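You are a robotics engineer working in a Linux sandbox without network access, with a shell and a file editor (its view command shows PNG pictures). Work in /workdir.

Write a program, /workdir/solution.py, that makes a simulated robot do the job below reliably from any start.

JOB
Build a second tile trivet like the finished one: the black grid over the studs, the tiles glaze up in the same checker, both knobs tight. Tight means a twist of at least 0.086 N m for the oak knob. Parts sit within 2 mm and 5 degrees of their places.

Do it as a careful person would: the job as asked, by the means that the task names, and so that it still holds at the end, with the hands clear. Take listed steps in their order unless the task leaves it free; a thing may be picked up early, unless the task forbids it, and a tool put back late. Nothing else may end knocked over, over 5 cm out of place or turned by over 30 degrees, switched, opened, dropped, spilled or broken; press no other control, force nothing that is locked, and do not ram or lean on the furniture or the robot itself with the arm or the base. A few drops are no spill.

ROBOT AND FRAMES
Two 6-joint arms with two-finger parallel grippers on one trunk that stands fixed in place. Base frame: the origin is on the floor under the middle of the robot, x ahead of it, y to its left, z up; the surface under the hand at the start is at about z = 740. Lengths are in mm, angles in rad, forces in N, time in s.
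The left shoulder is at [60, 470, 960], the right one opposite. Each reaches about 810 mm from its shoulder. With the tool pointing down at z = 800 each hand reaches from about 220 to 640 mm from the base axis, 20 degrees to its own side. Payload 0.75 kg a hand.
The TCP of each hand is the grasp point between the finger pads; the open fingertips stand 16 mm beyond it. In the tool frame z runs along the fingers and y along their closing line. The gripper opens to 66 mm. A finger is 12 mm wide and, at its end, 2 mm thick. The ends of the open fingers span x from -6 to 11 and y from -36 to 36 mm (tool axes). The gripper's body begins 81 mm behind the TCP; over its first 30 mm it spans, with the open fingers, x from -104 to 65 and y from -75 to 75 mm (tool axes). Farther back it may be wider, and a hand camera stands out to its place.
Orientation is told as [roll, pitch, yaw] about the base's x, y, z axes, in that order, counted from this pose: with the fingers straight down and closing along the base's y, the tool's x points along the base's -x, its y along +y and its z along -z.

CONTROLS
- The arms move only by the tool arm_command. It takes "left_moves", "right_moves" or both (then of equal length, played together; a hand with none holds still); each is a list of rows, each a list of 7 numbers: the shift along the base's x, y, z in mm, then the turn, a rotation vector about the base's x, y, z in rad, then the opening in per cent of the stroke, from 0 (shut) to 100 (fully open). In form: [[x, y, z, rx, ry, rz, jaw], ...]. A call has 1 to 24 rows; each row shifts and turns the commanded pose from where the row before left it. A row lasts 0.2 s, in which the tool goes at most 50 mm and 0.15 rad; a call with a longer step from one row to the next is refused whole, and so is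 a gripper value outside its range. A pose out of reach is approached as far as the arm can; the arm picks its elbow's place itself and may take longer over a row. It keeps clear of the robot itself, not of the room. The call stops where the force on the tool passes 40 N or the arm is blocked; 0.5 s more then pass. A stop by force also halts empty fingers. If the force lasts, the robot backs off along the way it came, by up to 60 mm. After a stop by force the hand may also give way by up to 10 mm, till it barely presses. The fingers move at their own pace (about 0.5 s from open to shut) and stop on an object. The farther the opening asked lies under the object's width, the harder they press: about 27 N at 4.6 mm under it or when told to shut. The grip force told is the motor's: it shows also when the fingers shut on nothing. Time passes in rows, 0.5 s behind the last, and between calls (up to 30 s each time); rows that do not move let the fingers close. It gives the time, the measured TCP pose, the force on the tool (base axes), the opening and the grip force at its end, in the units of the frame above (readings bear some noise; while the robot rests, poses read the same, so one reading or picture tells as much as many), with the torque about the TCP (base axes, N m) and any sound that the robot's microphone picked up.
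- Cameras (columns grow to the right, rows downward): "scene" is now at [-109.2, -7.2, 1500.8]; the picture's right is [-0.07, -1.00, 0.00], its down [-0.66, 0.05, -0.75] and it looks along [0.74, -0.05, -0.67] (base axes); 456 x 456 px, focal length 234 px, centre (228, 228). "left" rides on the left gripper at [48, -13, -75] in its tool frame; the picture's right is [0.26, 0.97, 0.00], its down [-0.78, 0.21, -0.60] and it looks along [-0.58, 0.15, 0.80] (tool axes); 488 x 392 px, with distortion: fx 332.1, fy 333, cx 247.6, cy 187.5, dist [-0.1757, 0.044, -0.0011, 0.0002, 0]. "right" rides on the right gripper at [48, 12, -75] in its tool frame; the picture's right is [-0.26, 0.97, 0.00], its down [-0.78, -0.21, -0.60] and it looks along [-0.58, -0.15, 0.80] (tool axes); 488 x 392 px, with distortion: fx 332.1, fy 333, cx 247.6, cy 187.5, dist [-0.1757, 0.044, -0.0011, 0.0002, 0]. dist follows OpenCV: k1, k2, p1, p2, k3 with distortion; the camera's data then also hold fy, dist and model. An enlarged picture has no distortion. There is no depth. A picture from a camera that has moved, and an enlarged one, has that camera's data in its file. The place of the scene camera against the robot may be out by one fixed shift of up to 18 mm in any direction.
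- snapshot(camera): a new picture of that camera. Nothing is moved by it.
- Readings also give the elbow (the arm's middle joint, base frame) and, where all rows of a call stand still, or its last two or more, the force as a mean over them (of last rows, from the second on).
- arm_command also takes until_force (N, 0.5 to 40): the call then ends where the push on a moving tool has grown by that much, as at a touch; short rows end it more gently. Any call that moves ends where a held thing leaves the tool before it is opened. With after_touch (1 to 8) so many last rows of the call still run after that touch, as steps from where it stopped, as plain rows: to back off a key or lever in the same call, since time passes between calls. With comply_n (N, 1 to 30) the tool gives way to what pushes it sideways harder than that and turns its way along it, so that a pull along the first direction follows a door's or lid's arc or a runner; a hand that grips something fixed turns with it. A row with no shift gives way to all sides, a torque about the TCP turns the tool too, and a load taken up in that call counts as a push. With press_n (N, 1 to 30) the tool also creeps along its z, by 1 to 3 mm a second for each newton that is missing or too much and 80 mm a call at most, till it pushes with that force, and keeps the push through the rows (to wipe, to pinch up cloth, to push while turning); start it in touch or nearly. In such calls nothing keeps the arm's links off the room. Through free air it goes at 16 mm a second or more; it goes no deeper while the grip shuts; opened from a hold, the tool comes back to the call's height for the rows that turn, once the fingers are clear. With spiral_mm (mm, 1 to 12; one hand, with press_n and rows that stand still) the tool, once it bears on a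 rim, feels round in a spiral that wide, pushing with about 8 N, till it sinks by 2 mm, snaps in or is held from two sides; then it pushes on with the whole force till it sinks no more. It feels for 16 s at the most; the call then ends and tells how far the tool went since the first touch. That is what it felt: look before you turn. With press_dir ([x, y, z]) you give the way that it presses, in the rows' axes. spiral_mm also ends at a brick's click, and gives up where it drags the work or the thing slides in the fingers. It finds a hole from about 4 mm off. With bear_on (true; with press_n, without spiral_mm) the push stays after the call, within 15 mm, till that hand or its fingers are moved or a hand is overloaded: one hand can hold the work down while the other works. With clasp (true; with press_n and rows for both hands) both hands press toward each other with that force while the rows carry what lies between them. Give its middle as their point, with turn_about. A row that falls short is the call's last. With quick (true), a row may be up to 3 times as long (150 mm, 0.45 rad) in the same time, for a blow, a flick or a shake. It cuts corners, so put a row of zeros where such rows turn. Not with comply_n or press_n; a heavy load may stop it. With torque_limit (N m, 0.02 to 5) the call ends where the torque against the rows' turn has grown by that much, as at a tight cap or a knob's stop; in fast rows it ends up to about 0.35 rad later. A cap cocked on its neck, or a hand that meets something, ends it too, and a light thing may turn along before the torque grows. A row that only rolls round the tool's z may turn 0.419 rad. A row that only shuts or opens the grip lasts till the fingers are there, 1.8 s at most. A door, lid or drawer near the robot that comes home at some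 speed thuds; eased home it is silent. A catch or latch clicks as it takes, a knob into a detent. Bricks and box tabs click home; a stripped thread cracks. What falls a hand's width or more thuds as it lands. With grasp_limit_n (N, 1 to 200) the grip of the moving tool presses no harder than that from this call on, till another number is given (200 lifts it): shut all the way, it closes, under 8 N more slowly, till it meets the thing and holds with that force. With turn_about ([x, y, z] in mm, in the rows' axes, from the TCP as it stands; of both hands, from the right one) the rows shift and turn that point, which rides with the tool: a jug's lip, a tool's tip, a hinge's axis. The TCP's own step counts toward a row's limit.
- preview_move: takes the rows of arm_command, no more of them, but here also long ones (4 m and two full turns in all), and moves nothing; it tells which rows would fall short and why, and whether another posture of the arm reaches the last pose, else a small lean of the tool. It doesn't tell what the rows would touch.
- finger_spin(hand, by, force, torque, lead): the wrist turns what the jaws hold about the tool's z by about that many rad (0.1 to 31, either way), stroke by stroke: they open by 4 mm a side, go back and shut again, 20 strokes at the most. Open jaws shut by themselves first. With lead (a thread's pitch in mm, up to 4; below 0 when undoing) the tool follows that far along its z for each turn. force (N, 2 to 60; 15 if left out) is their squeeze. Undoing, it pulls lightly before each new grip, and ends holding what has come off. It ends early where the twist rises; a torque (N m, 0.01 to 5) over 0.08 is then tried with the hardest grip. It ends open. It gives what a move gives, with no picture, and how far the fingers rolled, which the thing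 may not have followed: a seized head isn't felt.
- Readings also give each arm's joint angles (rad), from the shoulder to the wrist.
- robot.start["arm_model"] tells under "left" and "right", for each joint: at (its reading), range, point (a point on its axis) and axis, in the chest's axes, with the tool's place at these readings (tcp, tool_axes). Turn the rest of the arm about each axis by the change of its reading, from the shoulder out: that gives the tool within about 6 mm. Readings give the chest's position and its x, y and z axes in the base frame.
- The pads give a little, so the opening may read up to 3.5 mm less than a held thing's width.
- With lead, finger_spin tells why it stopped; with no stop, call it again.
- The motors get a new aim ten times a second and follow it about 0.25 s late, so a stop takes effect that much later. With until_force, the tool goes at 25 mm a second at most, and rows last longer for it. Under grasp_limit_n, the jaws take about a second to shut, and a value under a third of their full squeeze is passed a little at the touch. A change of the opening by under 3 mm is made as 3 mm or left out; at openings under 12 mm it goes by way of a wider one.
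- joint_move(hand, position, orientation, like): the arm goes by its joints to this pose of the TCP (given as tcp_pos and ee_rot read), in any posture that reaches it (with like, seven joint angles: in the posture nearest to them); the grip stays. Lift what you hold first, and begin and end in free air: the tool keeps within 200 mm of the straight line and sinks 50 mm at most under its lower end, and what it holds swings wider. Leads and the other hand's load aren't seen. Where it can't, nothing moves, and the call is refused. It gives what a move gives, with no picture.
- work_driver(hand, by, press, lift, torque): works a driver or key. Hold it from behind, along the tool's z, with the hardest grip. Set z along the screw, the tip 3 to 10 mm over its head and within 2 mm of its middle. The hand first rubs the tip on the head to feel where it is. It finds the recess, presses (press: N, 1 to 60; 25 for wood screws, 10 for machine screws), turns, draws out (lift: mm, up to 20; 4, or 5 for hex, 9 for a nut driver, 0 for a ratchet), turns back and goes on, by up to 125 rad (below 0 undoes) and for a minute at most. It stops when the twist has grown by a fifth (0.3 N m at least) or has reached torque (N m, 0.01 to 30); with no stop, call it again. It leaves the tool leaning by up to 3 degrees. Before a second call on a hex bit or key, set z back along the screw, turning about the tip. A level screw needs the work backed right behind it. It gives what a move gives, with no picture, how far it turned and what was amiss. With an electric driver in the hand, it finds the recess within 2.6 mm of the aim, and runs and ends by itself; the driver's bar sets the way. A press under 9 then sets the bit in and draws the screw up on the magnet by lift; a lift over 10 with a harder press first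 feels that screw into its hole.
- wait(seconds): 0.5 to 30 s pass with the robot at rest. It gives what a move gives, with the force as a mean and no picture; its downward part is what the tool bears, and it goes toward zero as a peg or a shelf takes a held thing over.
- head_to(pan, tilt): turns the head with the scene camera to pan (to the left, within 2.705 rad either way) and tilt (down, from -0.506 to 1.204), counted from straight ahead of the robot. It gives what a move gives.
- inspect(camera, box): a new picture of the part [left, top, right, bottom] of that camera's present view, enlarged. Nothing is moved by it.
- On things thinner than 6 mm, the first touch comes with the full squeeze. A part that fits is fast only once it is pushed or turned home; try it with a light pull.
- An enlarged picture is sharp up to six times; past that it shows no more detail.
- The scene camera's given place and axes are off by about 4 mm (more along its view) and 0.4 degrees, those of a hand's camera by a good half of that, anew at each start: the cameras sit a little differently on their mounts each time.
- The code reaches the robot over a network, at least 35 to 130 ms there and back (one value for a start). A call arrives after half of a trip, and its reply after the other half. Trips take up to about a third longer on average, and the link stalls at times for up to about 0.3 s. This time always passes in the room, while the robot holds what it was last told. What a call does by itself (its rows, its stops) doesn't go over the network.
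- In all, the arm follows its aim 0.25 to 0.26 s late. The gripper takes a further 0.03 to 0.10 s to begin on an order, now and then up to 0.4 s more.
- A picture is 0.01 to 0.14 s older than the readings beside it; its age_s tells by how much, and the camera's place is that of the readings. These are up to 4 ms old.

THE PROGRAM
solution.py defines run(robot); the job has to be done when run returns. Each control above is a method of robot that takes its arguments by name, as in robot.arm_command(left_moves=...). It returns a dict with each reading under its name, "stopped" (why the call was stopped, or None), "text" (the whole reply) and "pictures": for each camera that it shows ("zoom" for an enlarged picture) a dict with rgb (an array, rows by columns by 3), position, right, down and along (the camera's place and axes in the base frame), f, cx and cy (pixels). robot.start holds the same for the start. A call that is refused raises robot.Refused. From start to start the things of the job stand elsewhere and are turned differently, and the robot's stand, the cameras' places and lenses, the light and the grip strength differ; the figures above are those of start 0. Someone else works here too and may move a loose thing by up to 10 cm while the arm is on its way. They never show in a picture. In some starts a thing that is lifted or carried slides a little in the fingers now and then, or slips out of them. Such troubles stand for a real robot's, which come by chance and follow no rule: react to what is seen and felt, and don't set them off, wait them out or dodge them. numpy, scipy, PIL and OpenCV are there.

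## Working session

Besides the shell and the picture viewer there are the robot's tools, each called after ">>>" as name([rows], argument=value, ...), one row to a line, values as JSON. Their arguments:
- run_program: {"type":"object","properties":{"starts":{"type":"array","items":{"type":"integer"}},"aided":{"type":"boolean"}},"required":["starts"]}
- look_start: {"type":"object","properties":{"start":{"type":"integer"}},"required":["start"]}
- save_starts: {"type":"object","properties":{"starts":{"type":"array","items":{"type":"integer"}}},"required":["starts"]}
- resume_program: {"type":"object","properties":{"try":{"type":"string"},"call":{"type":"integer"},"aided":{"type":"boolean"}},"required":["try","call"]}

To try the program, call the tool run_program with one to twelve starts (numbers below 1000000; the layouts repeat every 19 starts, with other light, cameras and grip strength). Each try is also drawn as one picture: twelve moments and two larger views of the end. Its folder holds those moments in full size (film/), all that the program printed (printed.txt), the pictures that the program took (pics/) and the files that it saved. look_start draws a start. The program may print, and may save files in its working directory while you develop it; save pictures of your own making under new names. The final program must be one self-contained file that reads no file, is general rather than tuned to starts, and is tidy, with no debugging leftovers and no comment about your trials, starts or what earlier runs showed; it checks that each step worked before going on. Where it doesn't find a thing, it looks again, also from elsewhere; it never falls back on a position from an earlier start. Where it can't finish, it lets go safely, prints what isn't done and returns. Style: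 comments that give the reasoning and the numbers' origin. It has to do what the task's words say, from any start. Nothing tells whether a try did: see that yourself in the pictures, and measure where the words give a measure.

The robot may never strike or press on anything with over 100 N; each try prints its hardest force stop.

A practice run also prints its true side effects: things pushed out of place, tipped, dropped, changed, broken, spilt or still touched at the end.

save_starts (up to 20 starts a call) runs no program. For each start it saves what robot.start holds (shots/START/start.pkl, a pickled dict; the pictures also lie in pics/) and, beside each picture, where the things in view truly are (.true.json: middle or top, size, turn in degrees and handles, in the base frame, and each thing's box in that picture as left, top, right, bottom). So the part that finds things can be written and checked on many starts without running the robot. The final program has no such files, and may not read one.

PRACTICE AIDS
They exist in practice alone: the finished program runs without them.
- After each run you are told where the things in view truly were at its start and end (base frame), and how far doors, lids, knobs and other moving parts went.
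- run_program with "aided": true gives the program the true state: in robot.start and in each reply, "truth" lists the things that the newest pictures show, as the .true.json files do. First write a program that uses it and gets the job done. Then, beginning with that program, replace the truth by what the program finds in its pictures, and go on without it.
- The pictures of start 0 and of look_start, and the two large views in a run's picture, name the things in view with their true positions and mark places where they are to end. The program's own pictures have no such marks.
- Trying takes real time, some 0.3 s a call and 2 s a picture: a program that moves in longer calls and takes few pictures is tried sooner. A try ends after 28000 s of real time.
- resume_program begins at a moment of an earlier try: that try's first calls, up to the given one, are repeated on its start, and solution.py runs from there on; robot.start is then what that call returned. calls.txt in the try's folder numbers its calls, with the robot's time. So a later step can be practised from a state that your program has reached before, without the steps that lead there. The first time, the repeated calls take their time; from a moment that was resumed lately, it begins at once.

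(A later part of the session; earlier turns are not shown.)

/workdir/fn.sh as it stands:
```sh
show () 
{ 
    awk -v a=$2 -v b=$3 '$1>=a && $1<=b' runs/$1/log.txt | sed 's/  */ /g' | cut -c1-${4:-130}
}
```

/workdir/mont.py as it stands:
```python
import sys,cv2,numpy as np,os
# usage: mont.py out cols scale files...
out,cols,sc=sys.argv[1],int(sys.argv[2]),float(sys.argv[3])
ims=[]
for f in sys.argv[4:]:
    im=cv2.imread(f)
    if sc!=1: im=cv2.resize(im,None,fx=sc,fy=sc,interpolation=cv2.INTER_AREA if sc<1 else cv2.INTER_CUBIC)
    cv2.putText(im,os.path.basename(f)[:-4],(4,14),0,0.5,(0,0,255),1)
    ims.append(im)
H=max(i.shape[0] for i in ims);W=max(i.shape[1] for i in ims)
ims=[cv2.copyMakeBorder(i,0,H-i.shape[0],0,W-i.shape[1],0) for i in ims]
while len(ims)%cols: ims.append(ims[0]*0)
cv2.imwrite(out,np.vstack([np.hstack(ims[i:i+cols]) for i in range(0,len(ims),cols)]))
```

View /workdir/runs/044_start47/film.png

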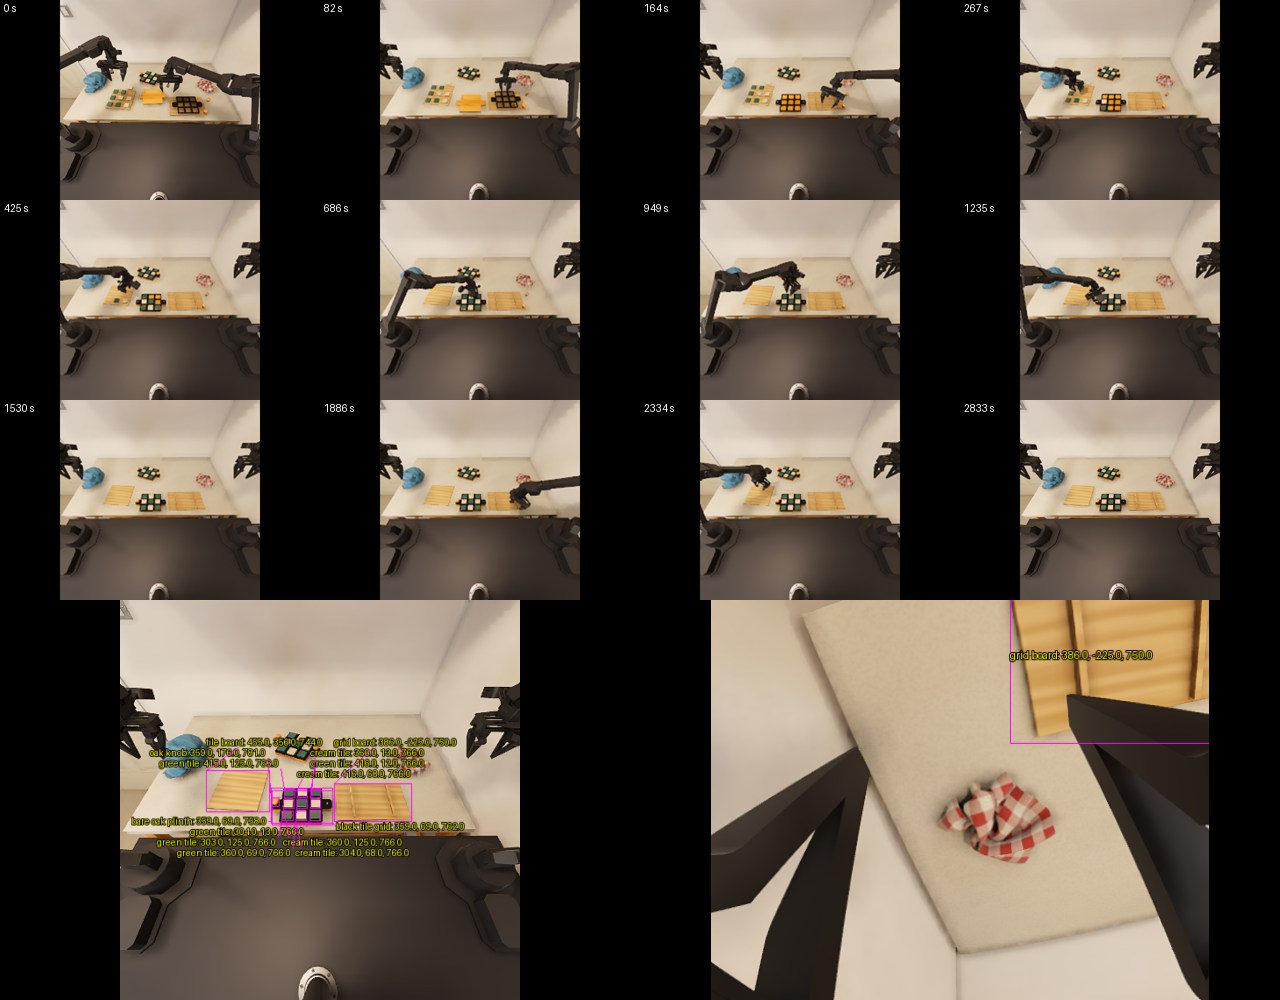

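```bash
cd /workdir && . ./fn.sh; show 044_start72 586 613 170 | grep -v "check head\|see grid";  ls runs/044_start72 | grep "d0[56]" | tr '\n' ' '; python mont.py v/a.png 3 1.0 runs/044_start72/d0586.jpg runs/044_start72/d0591.jpg runs/044_start72/d0611.jpg runs/044_start72/d0631.jpg runs/044_start72/d0652.jpg runs/044_start72/d0675.jpg
```

```text
 586 1137 stance knob 0.95 off[ 9. -3. -11.] [ 368.1 -100.8 775. ] yaw179.6 tilt169.9 TRUE z756 t169
 586 1137 gather: k[ 539 -457 757]t0 k[ 367 -103 759]t170
 586 1137 set_aside Sighting(sha
 586 1137 turn cost 16.9 right lean 41>-34 [ 368.1 -100.8 775. ] yaw-92.8 tilt169.9 -> [ 464. -271.9 767. ] yaw-90.0 tilt95.7 3s
 588 1150 travel: right miss[-0.2 -1.8 -2. ] [-0.3 -0.3 0.6] F[ 9. 6. -4.]
 590 1152 see knob 0.88 d3.0/1.6 [369.3 -99. 773.4] yaw-94.3 tilt169.6
 590 1152 grab right knob tilt40 q[ 0.65 0.56 1.95 1.31 0.59 -2. ]
 592 1156 >> arm_command stopped in row 4 (right hand): the force on the tool passed its limit at 40 N (the readings are from after the stop); the commanded pose is now t
 592 1156 TROUBLE the right arm stopped: stopped in row 4 (right hand): the force on the tool passed its limit at 40 N (the readings are from after the stop); the command
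 592 1156 take_stock 
 603 1159 take_stock: edge 306.0 on True filled 9 loose c[ 313 -102 752]0.68 k[ 539 -457 741]0.94 k[ 368 -100 772]0.90
 603 1159 screw_knob 
 603 1159 gather 2
 605 1187 travel: right miss[-1.8 -0.9 -0.2] [ 0.1 0.3 -0.3] F[ -6. -10. 1.]
 606 1187 stance knob 0.92 off[ 5. -3. -9.] [ 367.9 -101.7 777.4] yaw179.7 tilt171.1 TRUE z756 t169
 606 1187 gather: k[ 539 -457 757]t0 k[ 366 -104 761]t171
 606 1187 set_aside Sighting(sha
 606 1187 turn cost 18.1 right lean 42>-34 [ 367.9 -101.7 777.4] yaw-155.9 tilt171.1 -> [ 464. -271.9 767. ] yaw-90.0 tilt95.7 3s
 609 1204 travel: right miss[ 0.2 -0.3 -1.4] [-0.6 0. 0.1] F[ 5. 9. -5.]
 611 1205 see knob 0.88 d4.6/1.6 [368. -99.3 774.5] yaw-155.9 tilt170.1
 611 1205 grab right knob tilt42 q[ 1.09 0.52 2.05 -1.63 0.45 2.06]
 613 1208 TROUBLE the hand has come down on something
 613 1208 take_stock 
d0502.jpg d0505.jpg d0509.jpg d0512.jpg d0527.jpg d0528.jpg d0531.jpg d0535.jpg d0539.jpg d0542.jpg d0556.jpg d0557.jpg d0559.jpg d0561.jpg d0582.jpg d0583.jpg d0586.jpg d0590.jpg d0602.jpg d0603.jpg d0606.jpg d0611.jpg d0623.jpg d0624.jpg d0627.jpg d0631.jpg d0643.jpg d0644.jpg d0647.jpg d0651.jpg d0663.jpg d0664.jpg d0667.jpg d0671.jpg d0675.jpg d0686.jpg d0687.jpg d0690.jpg d0693.jpg [ WARN:0@0.010] global loadsave.cpp:275 findDecoder imread_('runs/044_start72/d0591.jpg'): can't open/read file: check file path/integrity
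[ WARN:0@0.012] global loadsave.cpp:275 findDecoder imread_('runs/044_start72/d0652.jpg'): can't open/read file: check file path/integrity
Traceback (most recent call last):
  File "/workdir/mont.py", line 10, in <module>
    H=max(i.shape[0] for i in ims);W=max(i.shape[1] for i in ims)
  File "/workdir/mont.py", line 10, in <genexpr>
    H=max(i.shape[0] for i in ims);W=max(i.shape[1] for i in ims)
          ^^^^^^^
AttributeError: 'NoneType' object has no attribute 'shape'
```

```bash
cd /workdir && python mont.py v/a.png 3 1.0 runs/044_start72/d0586.jpg runs/044_start72/d0590.jpg runs/044_start72/d0611.jpg runs/044_start72/d0631.jpg runs/044_start72/d0651.jpg runs/044_start72/d0675.jpg; . ./fn.sh; show 044_start72 1391 1501 150 | grep "turn cost\|gather:\|TROUBLE\|release at\|grip:"
```

```text
1391 3007 gather: k[ 363 -109 755]t169
1391 3007 turn cost 17.1 right lean -10>-10 [ 362.6 -112.2 770.8] yaw174.5 tilt169.1 -> [ 372. -268. 772.3] yaw-135.0 tilt180.0 3s
1397 3020 grip: 0 -> 28.4
1404 3032 release at [ 372.3 -267.3 773.2] yaw-134.7 tilt179.8
1405 3034 grip: 44 -> 43.2
1420 3062 gather: k[ 374 -265 756]t169
1420 3062 turn cost 9.6 right lean -25>49 [ 376. -262.1 772.3] yaw82.4 tilt169.0 -> [ 460.6 -278.6 767. ] yaw135.0 tilt95.7 3s
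1425 3076 grip: 0 -> 28.4
1432 3091 release at [ 462.1 -278.3 766. ] yaw132.6 tilt95.8
1433 3092 grip: 44 -> 43.6
1448 3121 gather: k[ 474 -289 759]t88
1448 3121 turn cost 5.3 right lean -33>49 [ 462.9 -277.7 758.7] yaw-45.7 tilt87.7 -> [ 370.9 -266.9 740.9] yaw-45.0 tilt5.7 2s
1454 3140 grip: 0 -> 28.4
1462 3156 release at [ 433.9 -492.1 757. ] yaw-89.3 tilt95.9
1463 3158 grip: 44 -> 43.6
1485 3201 gather: k[ 436 -474 749]t76
1485 3201 turn cost 1.9 right lean 36>-34 [ 438.6 -489.8 744.7] yaw-80.4 tilt76.1 -> [ 464. -289.6 749.9] yaw-90.0 tilt5.7 2s
1489 3217 TROUBLE a part is not where it was
```

View /workdir/v/a.png

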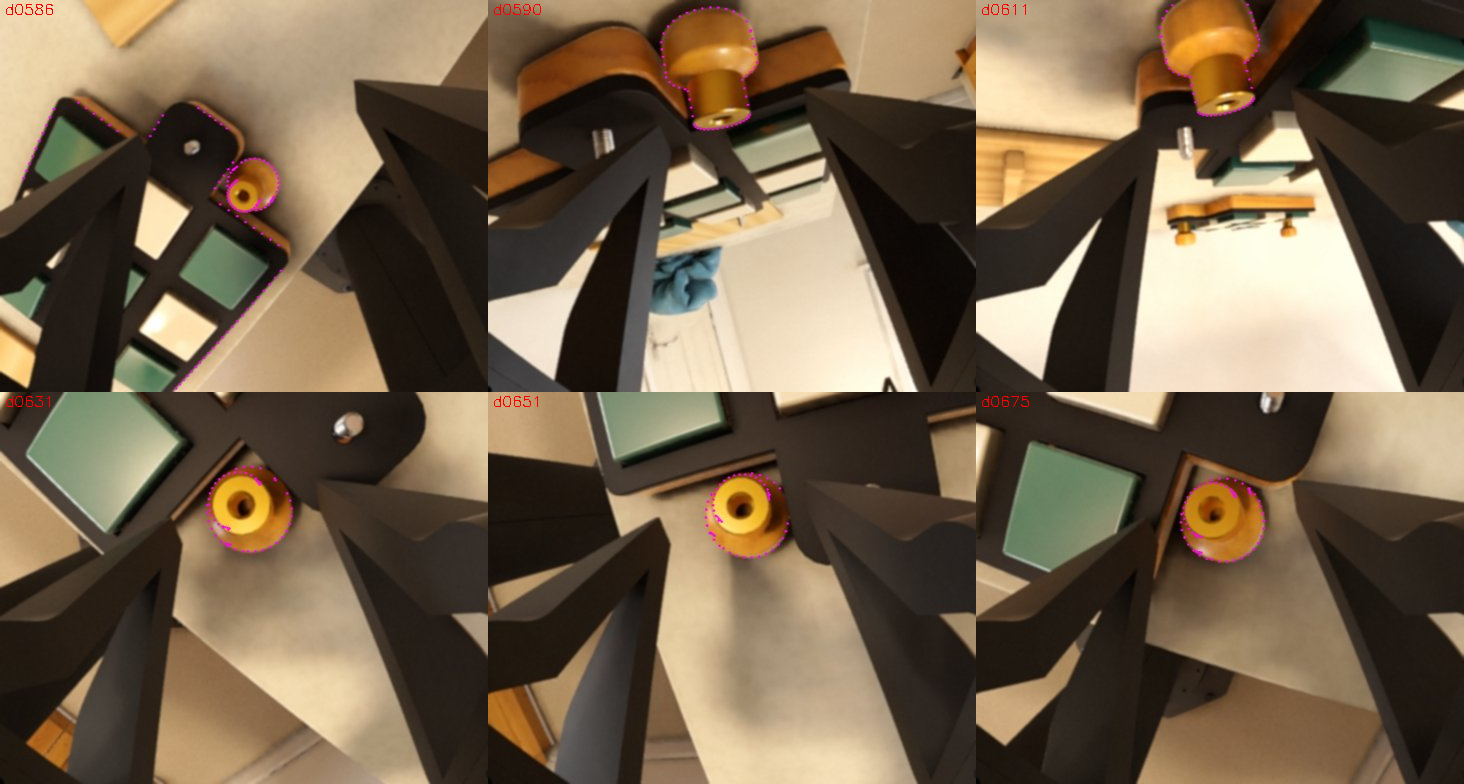

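```bash
cd /workdir; ls; wc -l dev/*; cat build.sh; cat dev/g_grasp.py
```

```text
__pycache__
build.sh
ck.py
dev
dev_bak_0430
dev_bak_1310
dev_bak_1430
dev_bak_1600
dump.py
ed.py
fn.sh
grips.py
knobviews.pkl
lib.py
lowest.py
m1.py
m10.py
m11.py
m2.py
m3.py
m4.py
m5.py
m6.py
m7.py
m8.py
m9.py
mont.py
mosaics.pkl
pics
reach.py
rp.py
runs
shots
sl.py
sm.py
solution.py
start0
sv.py
t1.py
t10.py
t11.py
t12.py
t13.py
t2.py
t20.py
t21.py
t22.py
t23.py
t24.py
t25.py
t26.py
t27.py
t3.py
t30.py
t31.py
t32.py
t33.py
t33.txt
t34.py
t35.py
t4.py
t5.py
t6.py
t7.py
t8.py
t9.py
tools_list.py
v
x1.py
x2.py
x3.py
x4.py
x5.py
xs.py
   100 dev/a_geom.py
   171 dev/b_shapes.py
    33 dev/base.py
   220 dev/c_view.py
   113 dev/d_belief.py
    20 dev/e1.py
    22 dev/e2.py
    30 dev/e3.py
    34 dev/e4.py
    81 dev/e5.py
   288 dev/e_arm.py
   308 dev/f_survey.py
   169 dev/g_grasp.py
   804 dev/h_job.py
    24 dev/kin.py
    63 dev/vis0.py
    32 dev/x_drop.py
    12 dev/x_grid.py
    33 dev/x_inject.py
    11 dev/x_knob.py
    12 dev/x_look.py
     1 dev/x_ref.py
    28 dev/x_slide.py
    14 dev/x_tile.py
     3 dev/x_true.py
   141 dev/z_log.py
  2767 total
#!/bin/bash
cd /workdir
if [ "$1" = final ]; then cat dev/[a-h]_*.py > solution.py; else
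{ cat dev/[a-h]_*.py; python -c "
import pickle;print('MODEL =',repr(pickle.load(open('shots/0/start.pkl','rb'))['arm_model']))"; cat dev/z_log.py $1; } > solution.py; fi
python -m py_compile solution.py && wc -l solution.py
# ---------------------------------------------------------------- choosing a grasp
# A hold is the tool's pose in the frame of the part that it grips.

Plan = namedtuple('Plan', 'cost arm part hold goal')
TILTS = np.array([0.0, -0.17, 0.17, -0.34, 0.34, -0.5, 0.5])
WIDTHS = {PLINTH_SHAPE: TAB, GRID_SHAPE: PITCH - POCKET, KNOB_SHAPE: 2 * HEAD_RADIUS,
          **{shape: TILE for shape in TILE_SHAPES.values()}}


def hold_at(point, tilt):
    """Fingertips at the point, closing along y and leaning toward +x, with the camera on the -x side."""
    return pose(point, rot(-LEFT * tilt) @ FINGERS_DOWN) @ pose(-FINGERTIP)


# The tips, 9.8 mm wide, have to stay over the grid (5.7 mm) when the tile sits in its pocket: a tip
# that gets in beside the tile jams there, and lifts the grid. So their lower corners grip this far up.
TIPS = 7.4
TILE_HOLDS = [hold_at((0, 0, TIPS + 4.9 * abs(np.sin(tilt))), tilt) for tilt in TILTS]
# The grid is pinched by a bar of its middle pocket, on the line of its holes, so that it hangs in balance.
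GRID_HOLDS = [spun(QUARTER) @ hold_at((0, side * PITCH / 2, -2), tilt) for side in (-1, 1) for tilt in TILTS]
TAB_HOLDS = [spun(turn) @ hold_at((side * 106, 0, 7), tilt) for turn in (0, np.pi) for side in (-1, 1) for tilt in TILTS]
# To be turned, a knob has to lie on the tool's axis. The pads meet the head's rim 5 mm from their ends;
# further up they would wedge under it.
SPINNING_HOLD = pose((0, 0, 27), FINGERS_DOWN)
KNOB_HOLDS = [hold_at((0, 0, 18), tilt) @ pose(UP * 6) for tilt in TILTS]
# A fallen tile or knob is taken across its middle or its head, from any side.
TILE_TURNS = [hold_at(UP * TILE_TOP / 2, tilt) for tilt in np.radians(np.arange(-180, 180, 5))]
KNOB_TURNS = [hold_at(UP * 22, tilt) @ pose(UP * 5) for tilt in np.radians(np.arange(-180, 180, 5))]
# A knob that has rolled against the trivet leaves no room for a finger beside it; it is taken by its two ends.
KNOB_TURNS += [pose(UP * KNOB_TOP / 2, rot(UP * QUARTER) @ rot(AHEAD * side * QUARTER)) @ hold_at((0, 0, -5), tilt)
               for side in (-1, 1) for tilt in TILTS[:3]]
GRIPPER_BODY = [(x, y, -81) for x in (-104, -62, -20, 22, 65) for y in (-75, -38, 0, 38, 75)]


def look_alikes(part):
    """The poses that differ from a part's only by its symmetry. Among a knob's is one with its y level."""
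    T, count = part.pose, 4 if part.shape in TILE_SHAPES.values() else 2
    if part.shape is KNOB_SHAPE:
        T, count = T @ spun(bearing(T[2, :2]) * (tilt_of(T) > 0.1)), 12
    return [T @ spun(2 * np.pi * k / count) for k in range(count)]


def opening_for(shape):
    """7 mm of room for each finger."""
    return min(OPEN, WIDTHS[shape] + 14)


@lru_cache(None)
def gripper_points(opening):
    """Points on the gripper's body, and on the fingers from this opening till they have all but shut on the part."""
    return np.vstack([finger_section(width, side, back) for width in (opening, opening - 10) for side in (-1, 1)
                      for back in (0, 8, 16, 30)] + [GRIPPER_BODY])


def cheapest(options, cost):
    return min(((cost(option), option) for option in options), key=lambda entry: entry[0], default=(np.inf, None))


def effort(arm, T, opening, obstacles=()):
    """What it costs to come down to the tool pose T: awkward joints, a slanted view, things in the way."""
    body, wrist = apply(T, GRIPPER_BODY), apply(T, -WRIST * UP)
    # The robot's own deck reaches to x = 180 at z = 825, by preview_move. A wall stands beyond y = -650,
    # and the wrist, 100 mm thick, must not lean out toward it.
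    floor = np.where(body[:, 0] < 190, 830, TABLE + BOARD + 6)
    if T[2, 2] > -0.5 or (body[:, 2] < floor).any() or abs(wrist[1]) > max(560, abs(T[1, 3]) + 20):
        return np.inf
    cost = arm.strain(T, raised(T, 70))
    if cost == np.inf:
        return cost
    # The tool's x falls when the camera's side goes down, which gives a flat view of the work.
    cost += 1.5 * (1 - T[2, 2] ** 2) + 0.8 * max(0.0, -T[2, 0]) + 3 * max(0.0, abs(T[2, 1]) - 0.3)
    for other in obstacles:
        cost += 4 * ramp(other.shape.gap(apply(inv(other.pose) @ T, gripper_points(opening))), 4, -4)
    # A grasp that has failed is tried in another way: 20 mm or 0.4 rad from it.
    cost += sum(2 for miss in arm.misses if norm(T[:3, 3] - miss[:3, 3]) < 20 and norm(twist_between(T, miss)[3:]) < 0.4)
    # Low over the table there are boards and cloths.
    return cost + 3 * ramp(body[:, 2].min() - TABLE, 40, 15) + 2 * ramp(abs(body[:, 1]).max(), 620, 660)


def effort_to_take(arm, part, hold, obstacles):
    """The cost of taking a part by a hold, and which of the part's look-alike poses goes with it."""
    near = [other for other in obstacles if 12 < norm(other.pose[:3, 3] - part.pose[:3, 3]) < 250]
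    now = arm.pose
    return cheapest(look_alikes(part), lambda T: effort(arm, T @ hold, opening_for(part.shape), near)
                    + 0.05 * norm(twist_between(now, T @ hold)[3:]))


def dipped(arm, seat, shift, height, dip=0.13):
    """A tile over its seat, shifted toward one corner and dipped by it; that dip lowers it by 5.2 mm.

    Pressing down makes the soft arm skid away from its shoulder, so it is the corner that lies that way.
    """
    corner = np.copysign((1, 1, 0), -apply(inv(seat), arm.pivots[1]))
    return seat @ pose(shift * corner + UP * height, rot(np.cross(UP, corner) * dip))


def plan_carry(arms, parts, holds, goal, obstacles):
    """The best way for one arm to take one of the parts to the goal; None if there is none."""
    best, shape = Plan(8.0, *[None] * 4), parts[0].shape

    def effort_to_put(T):
        dip = arm.strain(dipped(arm, T, 3, 8) @ hold) if shape in TILE_SHAPES.values() else 0.0
        return effort(arm, T @ hold, WIDTHS[shape]) + 0.5 * dip

    for arm in arms:
        for hold in holds:
            put, end = cheapest(look_alikes(Sighting(shape, goal, 1)), effort_to_put)
            for part in parts:
                if put < best.cost:
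                    take, start = effort_to_take(arm, part, hold, obstacles)
                    if put + take < best.cost:
                        best = Plan(put + take, arm, part._replace(pose=start), hold, end)
    return best if best.arm else None


def resting(shape, spot, height, axes):
    """The pose in which a part with these axes just touches a surface, with its middle over the spot."""
    return pose(np.r_[spot - (axes @ centre_of(shape))[:2], height - (np.vstack(shape.corners) @ axes[2]).min()], axes)


def resting_places(arm, shape, ground):
    """Poses on the table or a board for a fallen part, each with a toll for the turning that is still left there.

    Any part tips the last 0.1 rad by itself, and a tile falls flat from 0.7 rad.
    """
    def next_grasp(T):
        return min(8, *(effort(arm, T @ spun(turn) @ hold_at(centre_of(shape), tilt), OPEN)
                        for turn in (0, np.pi) for tilt in (-1.0, 1.0)))

    # The hand leans best some 380 mm from the shoulder, with room round it, and away from the wall.
    score = (400 + np.minimum(ground.clear, 70) - 0.3 * abs(norm(PLAN - arm.pivots[1, :2]) - 380)
             - 0.1 * abs(PLAN[..., 1]) - 100 * ramp(abs(PLAN[..., 1]), 420, 600))
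    tolls = [(0, 0.1), (5, QUARTER + 0.1), (16, np.pi)] + ([] if shape is KNOB_SHAPE else [(1, 0.7)])
    places = [(toll, resting(shape, PLAN[cell], ground.height[cell], axes))
              for cell in peaks(score * (ground.level > 40), 0, 80)[:3]
              for toll, tilt in tolls for side in (-1, 1) for axes in tipped(side * tilt, 8)]
    return [(toll + (next_grasp(T) if abs(T[2, 2]) < 0.5 else 0), T) for toll, T in places]


def crowding(T, ground):
    """The cost of a gripper's body low over other things, which are taken to be up to 35 mm high."""
    body = apply(T, GRIPPER_BODY)
    return 3 * (ramp(body[:, 2] - TABLE, 50, 20) * ramp(look_up(ground.clear, body), 25, 0)).max()


def effort_to_leave(arm, hold, places, ground):
    """The cost of the best of these places for a part in this hold, and that place."""
    return cheapest(places, lambda place: place[0] + effort(arm, place[1] @ hold, OPEN) + crowding(place[1] @ hold, ground))


def plan_turn(arms, part, ground, obstacles):
    """The best way to set a fallen part down on a free spot, a quarter turn nearer to upright if that can be done.

    The hand takes it leaning one way and leaves it leaning the other.
    """
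    best = Plan(30.0, *[None] * 4)
    holds = KNOB_TURNS if part.shape is KNOB_SHAPE else TILE_HOLDS if upright(part) else TILE_TURNS
    for arm in arms:
        places = resting_places(arm, part.shape, ground)
        for hold in holds:
            take, start = effort_to_take(arm, part, hold, obstacles)
            if take < best.cost:
                take += crowding(start @ hold, ground)
                put, place = effort_to_leave(arm, hold, [place for place in places if take + place[0] < best.cost], ground)
                if take + put < best.cost:
                    best = Plan(take + put, arm, part._replace(pose=start), hold, place[1])
    return best if best.arm else None
```

```bash
cd /workdir; cat dev/h_job.py | head -430
```

```text
# ---------------------------------------------------------------- the job

CRUISE = TABLE + 115     # height of an empty hand's TCP on its way; the tallest thing in reach has 66 mm
STUDS = (-STUD_X, STUD_X)
# The job asks for 0.086 N m. The wrist's friction adds up to 0.12 to one reading and about 0.04 to a mean.
TIGHT, SLIPPING = 0.22, 0.14      # enough as one reading; enough as a mean, where a weak grip slips on the knob
Stock = namedtuple('Stock', 'survey plinth loose')      # the plinth's pose is in the head camera's frame


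def on_seat(seat, T, period, shift, turn):
    """Whether a part at T, which looks the same after each turn by period, lies on a seat within these bounds."""
    local = inv(seat) @ T
    return max(norm(local[:2, 3]), local[2, 3], -local[2, 3] / 2) < shift and max(tilt_of(local), abs(wrap(yaw_of(local), period))) < turn


def close_to(point, parts, reach):
    return any(norm(point - middle_of(part)) < reach for part in parts)


class Job:
    def __init__(self, robot):
        self.robot, self.belief = robot, Belief()
        self.arms = [Arm(robot, self.belief, side) for side in ('left', 'right')]
        self.head = Head(robot, self.belief)
        self.plinth, self.grid, self.pin, self.piece = (Body(self.belief, np.eye(4), np.ones(6), None, shape)
                                                        for shape in (PLINTH_SHAPE, GRID_SHAPE, STUD_SHAPE, None))
        self.survey, self.before = None, None        # the latest survey, and the last before any tile was moved
        self.rack = None                             # the grid's pose when it was first seen
        self.pattern, self.model = None, None        # each pocket's colour, and the finished trivet's pose
        self.loose, self.sighted = [], []            # the parts still to be built in, and all hints at such parts
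        self.doubted, self.searched = [], []         # where a grasp failed; where a hand has searched, and from where
        self.calibrated, self.held, self.drags = set(), None, 0
        self.bare, self.filled, self.tight = set(), set(), set()      # pockets whose floor shows; pockets done; studs done

    # ---- what is where

    @property
    def grid_on(self):
        return self.grid.parent is self.plinth

    def seat(self, pocket):
        return pocket_pose(self.grid.pose, pocket)

    def stud(self, x):
        """Where a knob ends up on the stud at x."""
        return self.plinth.pose @ pose((x, 0, PLINTH_TOP + GRID_TOP))

    def fitted(self):
        """The plinth, the grid and the parts that are built in."""
        return ([self.plinth, self.grid]
                + [Sighting(TILE_SHAPES[self.pattern[pocket]], self.seat(pocket), 1) for pocket in self.filled]
                + [Sighting(KNOB_SHAPE, self.stud(x), 1) for x in self.tight])

    def obstacles(self):
        return self.fitted() + self.loose + [Sighting(STUD_SHAPE, self.stud(x), 1) for x in STUDS]

    def around(self, T):
        """The things that may hide, or be in the way of, a tile or knob at T."""
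        return self.fitted()[:2] + [other for other in self.fitted()[2:] + self.loose
                                    if 12 < norm(other.pose[:3, 3] - T[:3, 3]) < 250]

    def set_filled(self, pockets):
        self.filled = set(pockets)
        self.grid.shape = grid_shape(POCKETS - self.filled)

    def find(self, body, guesses, view, others=()):
        """Start a plate anew from the first of the guesses (pose, sigmas) that the head's picture bears out."""
        def misfit(guess):
            body.put(*guess)
            return 0.05 * guess[1][2] ** 0.5 - body.fit(view, self.head.camera, others)[2]
        # Both ends of a plate look alike; they keep their names, so that pockets and studs do.
        guesses = [(T @ spun(np.pi * (T[:3, 0] @ body.pose[:3, 0] < 0)), sigmas) for T, sigmas in guesses]
        guess = cheapest(guesses, misfit)[1]
        if guess is not None:
            body.put(*guess)
        if guess is None or not body.see(view, self.head.camera, others):
            raise Trouble('the plinth or the grid is not to be seen')

    def read_model(self, survey, grids):
        """Read the checker off the finished trivet. Once ours is full too, ours is the nearer one."""
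        for T in sorted(grids, key=lambda T: -T[0, 3]):
            seen = {pocket: survey.colour_at(pocket_pose(T, pocket), PLINTH_TOP + 8, 6) for pocket in POCKETS}
            for colours in (('green', 'cream'), ('cream', 'green')):
                pattern = {pocket: colours[sum(pocket) % 2] for pocket in POCKETS}
                if len(seen.items() & pattern.items()) >= 7:
                    self.pattern, self.model = pattern, T
                    return
        if self.pattern is None:
            raise Trouble('the finished trivet is not to be seen')

    def find_plates(self, survey):
        if self.grid_on:
            self.plinth.loosen(lying(3, 0.03, 0, 0))
            if self.grid.see(survey.view, self.head.camera, self.fitted()):
                return
        grids, plinths = survey.grids(), survey.plinths()[:1]
        if plinths:
            self.find(self.plinth, [(T, lying(6, 0.05)) for T in plinths], survey.view)
        self.read_model(survey, grids)
        grids = [T for T in grids if norm(T[:3, 3] - self.model[:3, 3]) > 60][:1]
        # The grid lies on its rails or on the plinth, unless it has slipped or hangs on the studs.
        self.find(self.grid, [(raised(T, height), sigmas) for T in grids for height, sigmas in
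                              ((RAILS, lying(6, 0.05, 0.7)), (5, lying(10, 0.05, 5, 0.1)), (30, lying(10, 0.05, 6, 0.1)))],
                  survey.view, self.fitted()[2:])
        if self.rack is None:
            self.rack = self.grid.pose
        if not plinths:
            below = flat_pose(*self.grid.position[:2], TABLE, yaw_of(self.grid.pose))
            self.find(self.plinth, [(below, lying(3, 0.03)), (below, lying(15, 0.15))], survey.view, [self.grid])
        self.check_grid()

    def check_grid(self):
        """If the grid lies over the studs, it moves with the plinth from now on."""
        seat = raised(self.plinth.pose, PLINTH_TOP)
        if on_seat(seat, self.grid.pose, np.pi, 5.0, 0.04):
            self.plinth.put(self.plinth.pose, lying(1, 0.01))
            self.grid.put(seat, lying(0.4, 0.003, 0.1, 0.001), self.plinth)
        return self.grid_on

    def take_stock(self):
        for arm in self.arms:
            arm.park()
        survey = self.head.survey()
        if self.survey is None:      # the head camera is up to 18 mm off, till a part of known size places it
            for T in survey.plinths()[:1]:
                self.find(self.plinth, [(T, lying(6, 0.05))], survey.view)
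            survey = Survey(survey.view, self.head.camera)
        self.survey = survey
        self.find_plates(survey)
        taken = [(self.model, 45), (self.plinth.pose, 10)]
        self.loose = survey.tiles(taken) + survey.knobs(taken)
        self.sighted = self.loose + [part for part in self.sighted if not close_to(middle_of(part), self.loose, 30)]
        if self.grid_on:
            self.check_pockets(survey)
            self.before = self.before or Stock(survey, inv(self.head.camera.pose) @ self.plinth.pose, list(self.loose))

    def plinth_corners(self):
        return apply(self.plinth.pose, np.vstack(PLINTH_SHAPE.corners) * (1.2, 1.2, 2))

    def check_tile(self, view, camera, pocket):
        """Whether a tile lies flat in this pocket, and the support for that."""
        seat = self.seat(pocket)
        seen = try_pose(view, camera.pose, TILE_SHAPES[self.pattern[pocket]], seat, lying(2.5, 0.04, 1.5, 0.08), self.around(seat))
        # A seated tile is seen within 1.4 mm and 0.06 rad; one edge left on the pocket's wall tilts it by 0.14 rad.
        return seen.support > 0.81 and on_seat(seat, seen.pose, QUARTER, 2.2, 0.07), seen.support

    def confirm_tile(self, pocket):
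        """Seen from one side only, a tile that fell with an edge on its pocket's wall can pass for seated.

        So a hand looks from other sides, till two of its looks agree.
        """
        verdicts = []
        while max(verdicts.count(True), verdicts.count(False)) < 2:
            arm, view = self.look_at(self.seat(pocket)[:3, 3], 160)
            verdicts.append(view is not None and self.check_tile(view, arm.camera, pocket)[0])
        return verdicts[-1]

    def check_pockets(self, survey):
        """See which pockets hold the right tile. Where something lies over one, it counts as it did before."""
        shown = {pocket: survey.colour_at(self.seat(pocket), TILE_TOP, 6) for pocket in POCKETS}
        if set(shown.values()) != {'oak'}:
            view = self.head.look(self.plinth_corners(), 1400)
            self.see_plate(self.head, view, self.grid)
            for pocket in sorted(POCKETS):
                seated, support = self.check_tile(view, self.head.camera, pocket)
                if seated and shown[pocket] == self.pattern[pocket]:
                    if pocket not in self.filled and self.confirm_tile(pocket):
                        self.set_filled(self.filled | {pocket})
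                elif (support > 0.85 and not seated) or (support < 0.5 and shown[pocket] == 'oak'):
                    self.set_filled(self.filled - {pocket})
        self.bare = {pocket for pocket in POCKETS - self.filled if shown[pocket] == 'oak'}

    def sure(self, part):
        """Whether the head's word for a loose part will do. Specks on the table can pass for cream up to 0.75."""
        middle = middle_of(part)
        return (part.support > (0.66 if part.shape is TILE_SHAPES['green'] else 0.8) and tilt_of(part.pose) < 0.1
                and plate_gap(self.plinth.pose, middle) > 35 and all(norm(middle - point) > 20 for point in self.doubted))

    def likely_places(self, shapes):
        """Where parts of these shapes may be, each with a guess at how unlikely that is."""
        places = [(1 - part.support, middle_of(part)) for part in self.sighted if part.shape in shapes]
        if KNOB_SHAPE in shapes:     # by now the tiles cover the plinth, so oak on the trivet may be a knob too
            places += [(0.1, point) for point in self.survey.oak(35, 0.45, [(self.model, 45)])]
        shift = self.head.camera.pose @ self.before.plinth @ inv(self.plinth.pose)
        # All parts are carried toward the trivet. Where one lay before, a board's edge can pass for a change.
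        return places + [(0.6 - 0.5 * score + norm(point - self.plinth.position) / 1500 + 0.2 * close_to(point, self.before.loose, 45), point)
                         for score, point in self.survey.changes(self.before, shift, self.fitted(), self.loose)]

    def looks_at(self, point):
        """From where a hand has looked at this point since the last part was taken."""
        return [eye for at, eye in self.searched if norm(at - point) < 20]

    def look_at(self, point, distance):
        """The nearer arm and its picture of a point, taken steeply and from a new side; no picture if out of reach."""
        arm, eyes = cheapest(self.arms, lambda arm: norm(point - arm.pivots[1]))[1], self.looks_at(point)
        self.use(arm)
        faces = self.face(arm, point, distance, np.arange(-1.5, 1.6, 0.5), lambda T: sum(
            3 * ramp(norm((T @ arm.mount)[:3, 3] - eye), 0.6 * distance, 0) for eye in eyes) - 2 * T[2, 0])
        self.searched.append((point, arm.camera.position))
        view = arm.look() if faces else None
        if view and plate_gap(self.grid.pose, point) < 60:
            self.see_plate(arm, view, self.grid)
        return arm, view

    def find_near(self, view, camera, shape, point):
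        """The best fit, in a hand's picture, of a tile or knob that isn't known yet and that the head saw at a point."""
        eye, known, stances = camera.pose, self.fitted() + self.loose, stances_of(shape)
        pictures = [self.survey, Colours(view, camera, self.survey.table_near(point))]
        rivals = [try_pose(view, eye, part.shape, part.pose, lying(1, 0.02, 0.5, 0.01), self.around(part.pose))
                  for part in known[2:] if close_to(point, [part], 80)]

        def judge(seen):
            # A known part's outline also fits a pose up to 20 mm nearer to the camera, though less well.
            if any(close_to(middle_of(seen), [rival], 24 if rival.support > seen.support else 11) for rival in rivals):
                return seen._replace(support=0.0)
            seen = domed(seen, pictures[1]) if shape is KNOB_SHAPE else glazed(seen, pictures, known)
            return plausible(seen, self.obstacles())

        # A part's middle lies up to 30 mm over the table, or up to 50 mm on the trivet.
        middles = [middle for middle in self.survey.along_ray(point, (11, 25, 38, 48))
                   if middle[2] < TABLE + 30 or plate_gap(self.plinth.pose, middle) < 20]
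        seen = best_stance(view, eye, shape, stances, middles, known, 7, judge)
        if seen.support > 0.9:
            return seen
        # The head may have told just a part's rim, so the likeliest stance is tried round about too.
        ring = [middle + 20 * axes[0] for middle in middles for axes in tipped(0, 6)]
        return max(seen, best_stance(view, eye, shape, stances[:1], ring, known, 6, judge), key=lambda seen: seen.support)

    def look_closer(self, shape, point):
        """Look from a hand for a tile or knob that the head saw at a point; None if no new one is there."""
        arm, view = self.look_at(point, 200)
        seen = view and self.find_near(view, arm.camera, shape, point)
        if seen and seen.support > 0.65:      # worth another look, if this one doesn't settle it
            self.sighted.append(seen)
        return seen if seen and seen.support > 0.82 else None

    def gather(self, shapes, count):
        """Make sure of so many loose parts of these shapes: by the head, else by a hand.

        It stops after five looks in vain; the next call goes on with other places, or from other sides.
        """
        found = [part for part in self.loose if part.shape in shapes and self.sure(part)][:count]
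        self.loose = [part for part in self.loose if part.shape not in shapes] + found
        places = self.likely_places(shapes) if len(found) < count else []
        knobs, in_vain = [part for part in self.fitted() if part.shape is KNOB_SHAPE], 0
        while len(found) < count and in_vain < 5:
            _, place = cheapest((place for place in places if not self.survey.lines_up(place[1], found + knobs)),
                                lambda place: place[0] + 0.2 * len(self.looks_at(place[1])))
            seen = self.look_closer(shapes[0], place[1]) if place else None
            if seen is None:
                in_vain += 1
            else:
                found.append(seen)
                self.loose.append(seen)
        return found

    def see_plate(self, looker, view, plate):
        """Place the plinth or the grid by a picture. It may have slid, and an arm may still be a degree off."""
        others = self.around(raised(plate.pose, -30)) + ([self.piece] if self.piece.parent else [])
        doubts = [(self.plinth if self.grid_on else plate, lying(5, 0.05, 0, 0))]
        if looker in self.arms:
            doubts.append((looker, np.repeat([0.012, 0], 6)))
        if not plate.see(view, looker.camera, others, doubts=doubts) and plate.support != OUT_OF_VIEW:
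            raise Trouble('the plinth or the grid is not where it was')

    def face(self, arm, point, distance, yaws, toll=lambda T: 0.0):
        """Aim the arm's camera at a point from so far off, if it can. With the fingers down, it looks 36 degrees aslant."""
        def vantage(yaw, tilt):
            T = spun(bearing(point - arm.pivots[1]) + yaw) @ hold_at((0, 0, 0), tilt)
            return pose(T[:3, 3] + point - apply(T @ arm.mount, UP * distance), T[:3, :3])

        options = [vantage(yaw, tilt) for yaw in yaws for tilt in (-0.4, -0.2, 0.0, 0.2, 0.4)]
        cost, T = cheapest([raised(T, max(0.0, CRUISE - T[2, 3])) for T in options], lambda T: effort(arm, T, OPEN) + toll(T))
        if cost < np.inf:
            arm.jaw = OPEN
            arm.travel(T, CRUISE)
        return cost < np.inf

    def use(self, arm):
        """Clear the other arm away. Before an arm's first work, two looks at the trivet calibrate it."""
        for other in self.arms:
            if other is not arm:
                other.park()
        if arm in self.calibrated:
            return
        plate = self.grid if self.grid_on else self.plinth
        for distance, yaws in ((340, [0.0]), (260, [0.5, -0.5])):
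            if self.face(arm, plate.position, distance, yaws):
                self.see_plate(arm, arm.look(calibrate=True), plate)
        self.calibrated.add(arm)

    # ---- taking and leaving things

    def grab(self, arm, body, hold):
        """From above the body: go down, shut the fingers, and check by the opening that they have it."""
        arm.move(raised(body.pose @ hold, 1), 12)
        arm.settle(body.pose @ hold, 1.6, 20, 4)
        arm.grip(0)
        if abs(arm.width - WIDTHS[body.shape]) > 4:
            raise Trouble('the fingers did not get hold of the part')
        self.held = Plan(0, arm, body, hold, body.pose)
        # The fingers centre and square what they grip; only a miss along their pads stays.
        miss = (inv(body.pose @ hold) @ arm.pose)[:3, 3] * (1, 0, 1)
        body.put(arm.pose @ inv(hold @ pose(miss)), [1.0, 0.4, 1.0, 0.015, 0.03 if body is self.grid else 0.012, 0.015], arm)

    def see_held(self, view):
        """Place the held part in the hand, where it may have slid."""
        arm, body = self.held.arm, self.held.part
        if abs(arm.width - WIDTHS[body.shape]) > 4:
            raise Trouble('the part has slipped out of the fingers')
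        # Seen face-on, a part's tilt shows only weakly, so a turn between the pads is just a second guess.
        body.loosen([0.8, 0.2, 0.8, 0.003, 0.006, 0.003])
        if not body.see(view, arm.camera, needed=0.45, doubts=[(body, [3, 0.4, 2.5, 0.02, 0.12, 0.02])]):
            raise Trouble('the part is not to be seen between the fingers')

    def tool_for(self, T):
        """The tool's pose that brings the held part to T."""
        return T @ inv(self.held.part.local)

    def release(self, room=8.0, back=0.0):
        """Open the fingers by so many mm, lift the hand clear, and stand back by so many mm to look."""
        arm, body = self.held.arm, self.held.part
        arm.grip(min(OPEN, WIDTHS[body.shape] + room))
        body.put(body.pose, [2, 2, 2, 0.03, 0.03, 0.03])
        self.held = None
        arm.arrive(arm.way_through([raised(arm.pose, 28), arm.stood_back(raised(arm.pose, 45), back)], 15))

    def set_down(self, T):
        """Lower the held part till it stands at T, and leave it there."""
        arm = self.held.arm
        arm.move(self.tool_for(raised(T, 6)), 15)
        arm.settle(self.tool_for(raised(T, 4)), 2.0, 20, 3)
        arm.push([self.tool_for(raised(T, -2))], 3)
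        self.release(14)

    def approach(self, plan):
        """Go over the part of a plan and look at it from the hand; gives what is seen there."""
        arm, part = plan.arm, plan.part
        self.use(arm)
        arm.jaw = opening_for(part.shape)
        # From straight above, a part shows no sides and lies at the picture's rim; so the hand stands back.
        arm.travel(arm.stood_back(raised(part.pose @ plan.hold, 70), 35), CRUISE)
        # What the head sees below a board's top may yet lie on the board.
        middles, on_board = [middle_of(part)], BOARD + centre_of(part.shape)[2]
        if middles[0][2] < TABLE + on_board - 6:
            middles += self.survey.along_ray(middles[0], [on_board])
        seen = best_stance(arm.look(), arm.camera.pose, part.shape, stances_of(part.shape), middles, self.around(part.pose))
        if seen.support < 0.6 or not upright(seen):
            self.doubted.append(middle_of(part))
            raise Trouble('a part is not where it was')
        self.loose = [other for other in self.loose if norm(middle_of(other) - middle_of(part)) > 12] + [seen]
        return seen

    def take(self, plan):
        """Grip the tile or knob of a plan."""
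        arm, part, piece = plan.arm, plan.part, self.piece
        self.use(arm)
        arm.jaw = opening_for(part.shape)
        self.loose = [other for other in self.loose if norm(middle_of(other) - middle_of(part)) > 1]
        piece.shape = part.shape
        piece.put(part.pose, lying(3, 0.04, 2, 0.004 if tilt_of(part.pose) < 0.03 else 0.1))
        way = twist_between(arm.pose, part.pose @ plan.hold)
        if norm(way[:2]) > 60 or norm(way[3:]) > 0.3:
            arm.travel(raised(part.pose @ plan.hold, 70), CRUISE)
        # The last look is from just over the part, in case it has been moved in the meantime.
        arm.move(raised(part.pose @ plan.hold, 26), 15)
        try:
            if not piece.see(arm.look(), arm.camera, self.around(part.pose)):
                raise Trouble('a part is not where it was')
            self.grab(arm, piece, plan.hold)
        except Trouble:
            self.doubted.append(middle_of(part))
            arm.misses.append(part.pose @ plan.hold)
            raise
        self.sighted, self.searched = [other for other in self.sighted if not close_to(middle_of(other), [part], 25)], []

    def grip_error(self):
        """By how much the fingertips hold the tile too high."""
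        return apply(inv(self.piece.local), finger_section(TILE, 1, 0))[:, 2].min() - TIPS

    def mend_grip(self):
        """The arm comes to rest up to 4 mm too high or too low on a tile. If the camera shows that, grip anew."""
        _, arm, piece, hold, _ = self.held
        for _ in range(4):
            self.see_held(arm.look())
            if -1.0 < self.grip_error() < 1.8:
                return
            arm.grip(opening_for(piece.shape))
            piece.put(piece.pose, np.ones(6))
            self.held = None
            self.grab(arm, piece, hold)

    def set_aside(self, part):
        """Take a part that has fallen, and stand it on a free spot, as near to upright as one grasp can."""
        ground = self.survey.ground(self.plinth.pose, self.rack, self.sighted)
        plan = plan_turn(self.arms, part, ground, self.obstacles())
        if plan is None:
            raise Trouble('a part lies where no hand gets at it')
        self.take(plan)
        arm = plan.arm
        arm.move(raised(arm.pose, max(25, TABLE + 80 - middle_of(part)[2])), 10)
        # In the hand the part is seen better than where it lay, so its place is chosen anew.
        self.see_held(arm.look())
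        cost, (_, goal) = effort_to_leave(arm, inv(self.piece.local), resting_places(arm, part.shape, ground), ground)
        if cost == np.inf:
            raise Trouble('a part can not be set down as it is held')
        T = self.tool_for(raised(goal, 55))
        arm.travel(T, T[2, 3])
        self.see_held(arm.look())
        self.set_down(goal)
        self.sighted.append(Sighting(part.shape, goal, 1))

    def carry(self, plate, place, height):
        """Carry the held part low, so that it would not fall far, to so high over a place on the plate."""
        T = self.tool_for(raised(plate.pose @ place, height))
        self.held.arm.travel(T, T[2, 3])
        return self.look_over()

    def look_over(self):
        """Place both the held part and the trivet by one picture, so that the arm's errors drop out."""
        view = self.held.arm.look()
        self.see_held(view)
        self.see_plate(self.held.arm, view, self.grid)
        return view

    def touched(self):
        """The trivet slides at a few newtons, and the grid has some play on the studs."""
        self.plinth.loosen(lying(2, 0.02, 0, 0))
        self.grid.loosen(lying(0.3, 0.002, 0, 0))
```

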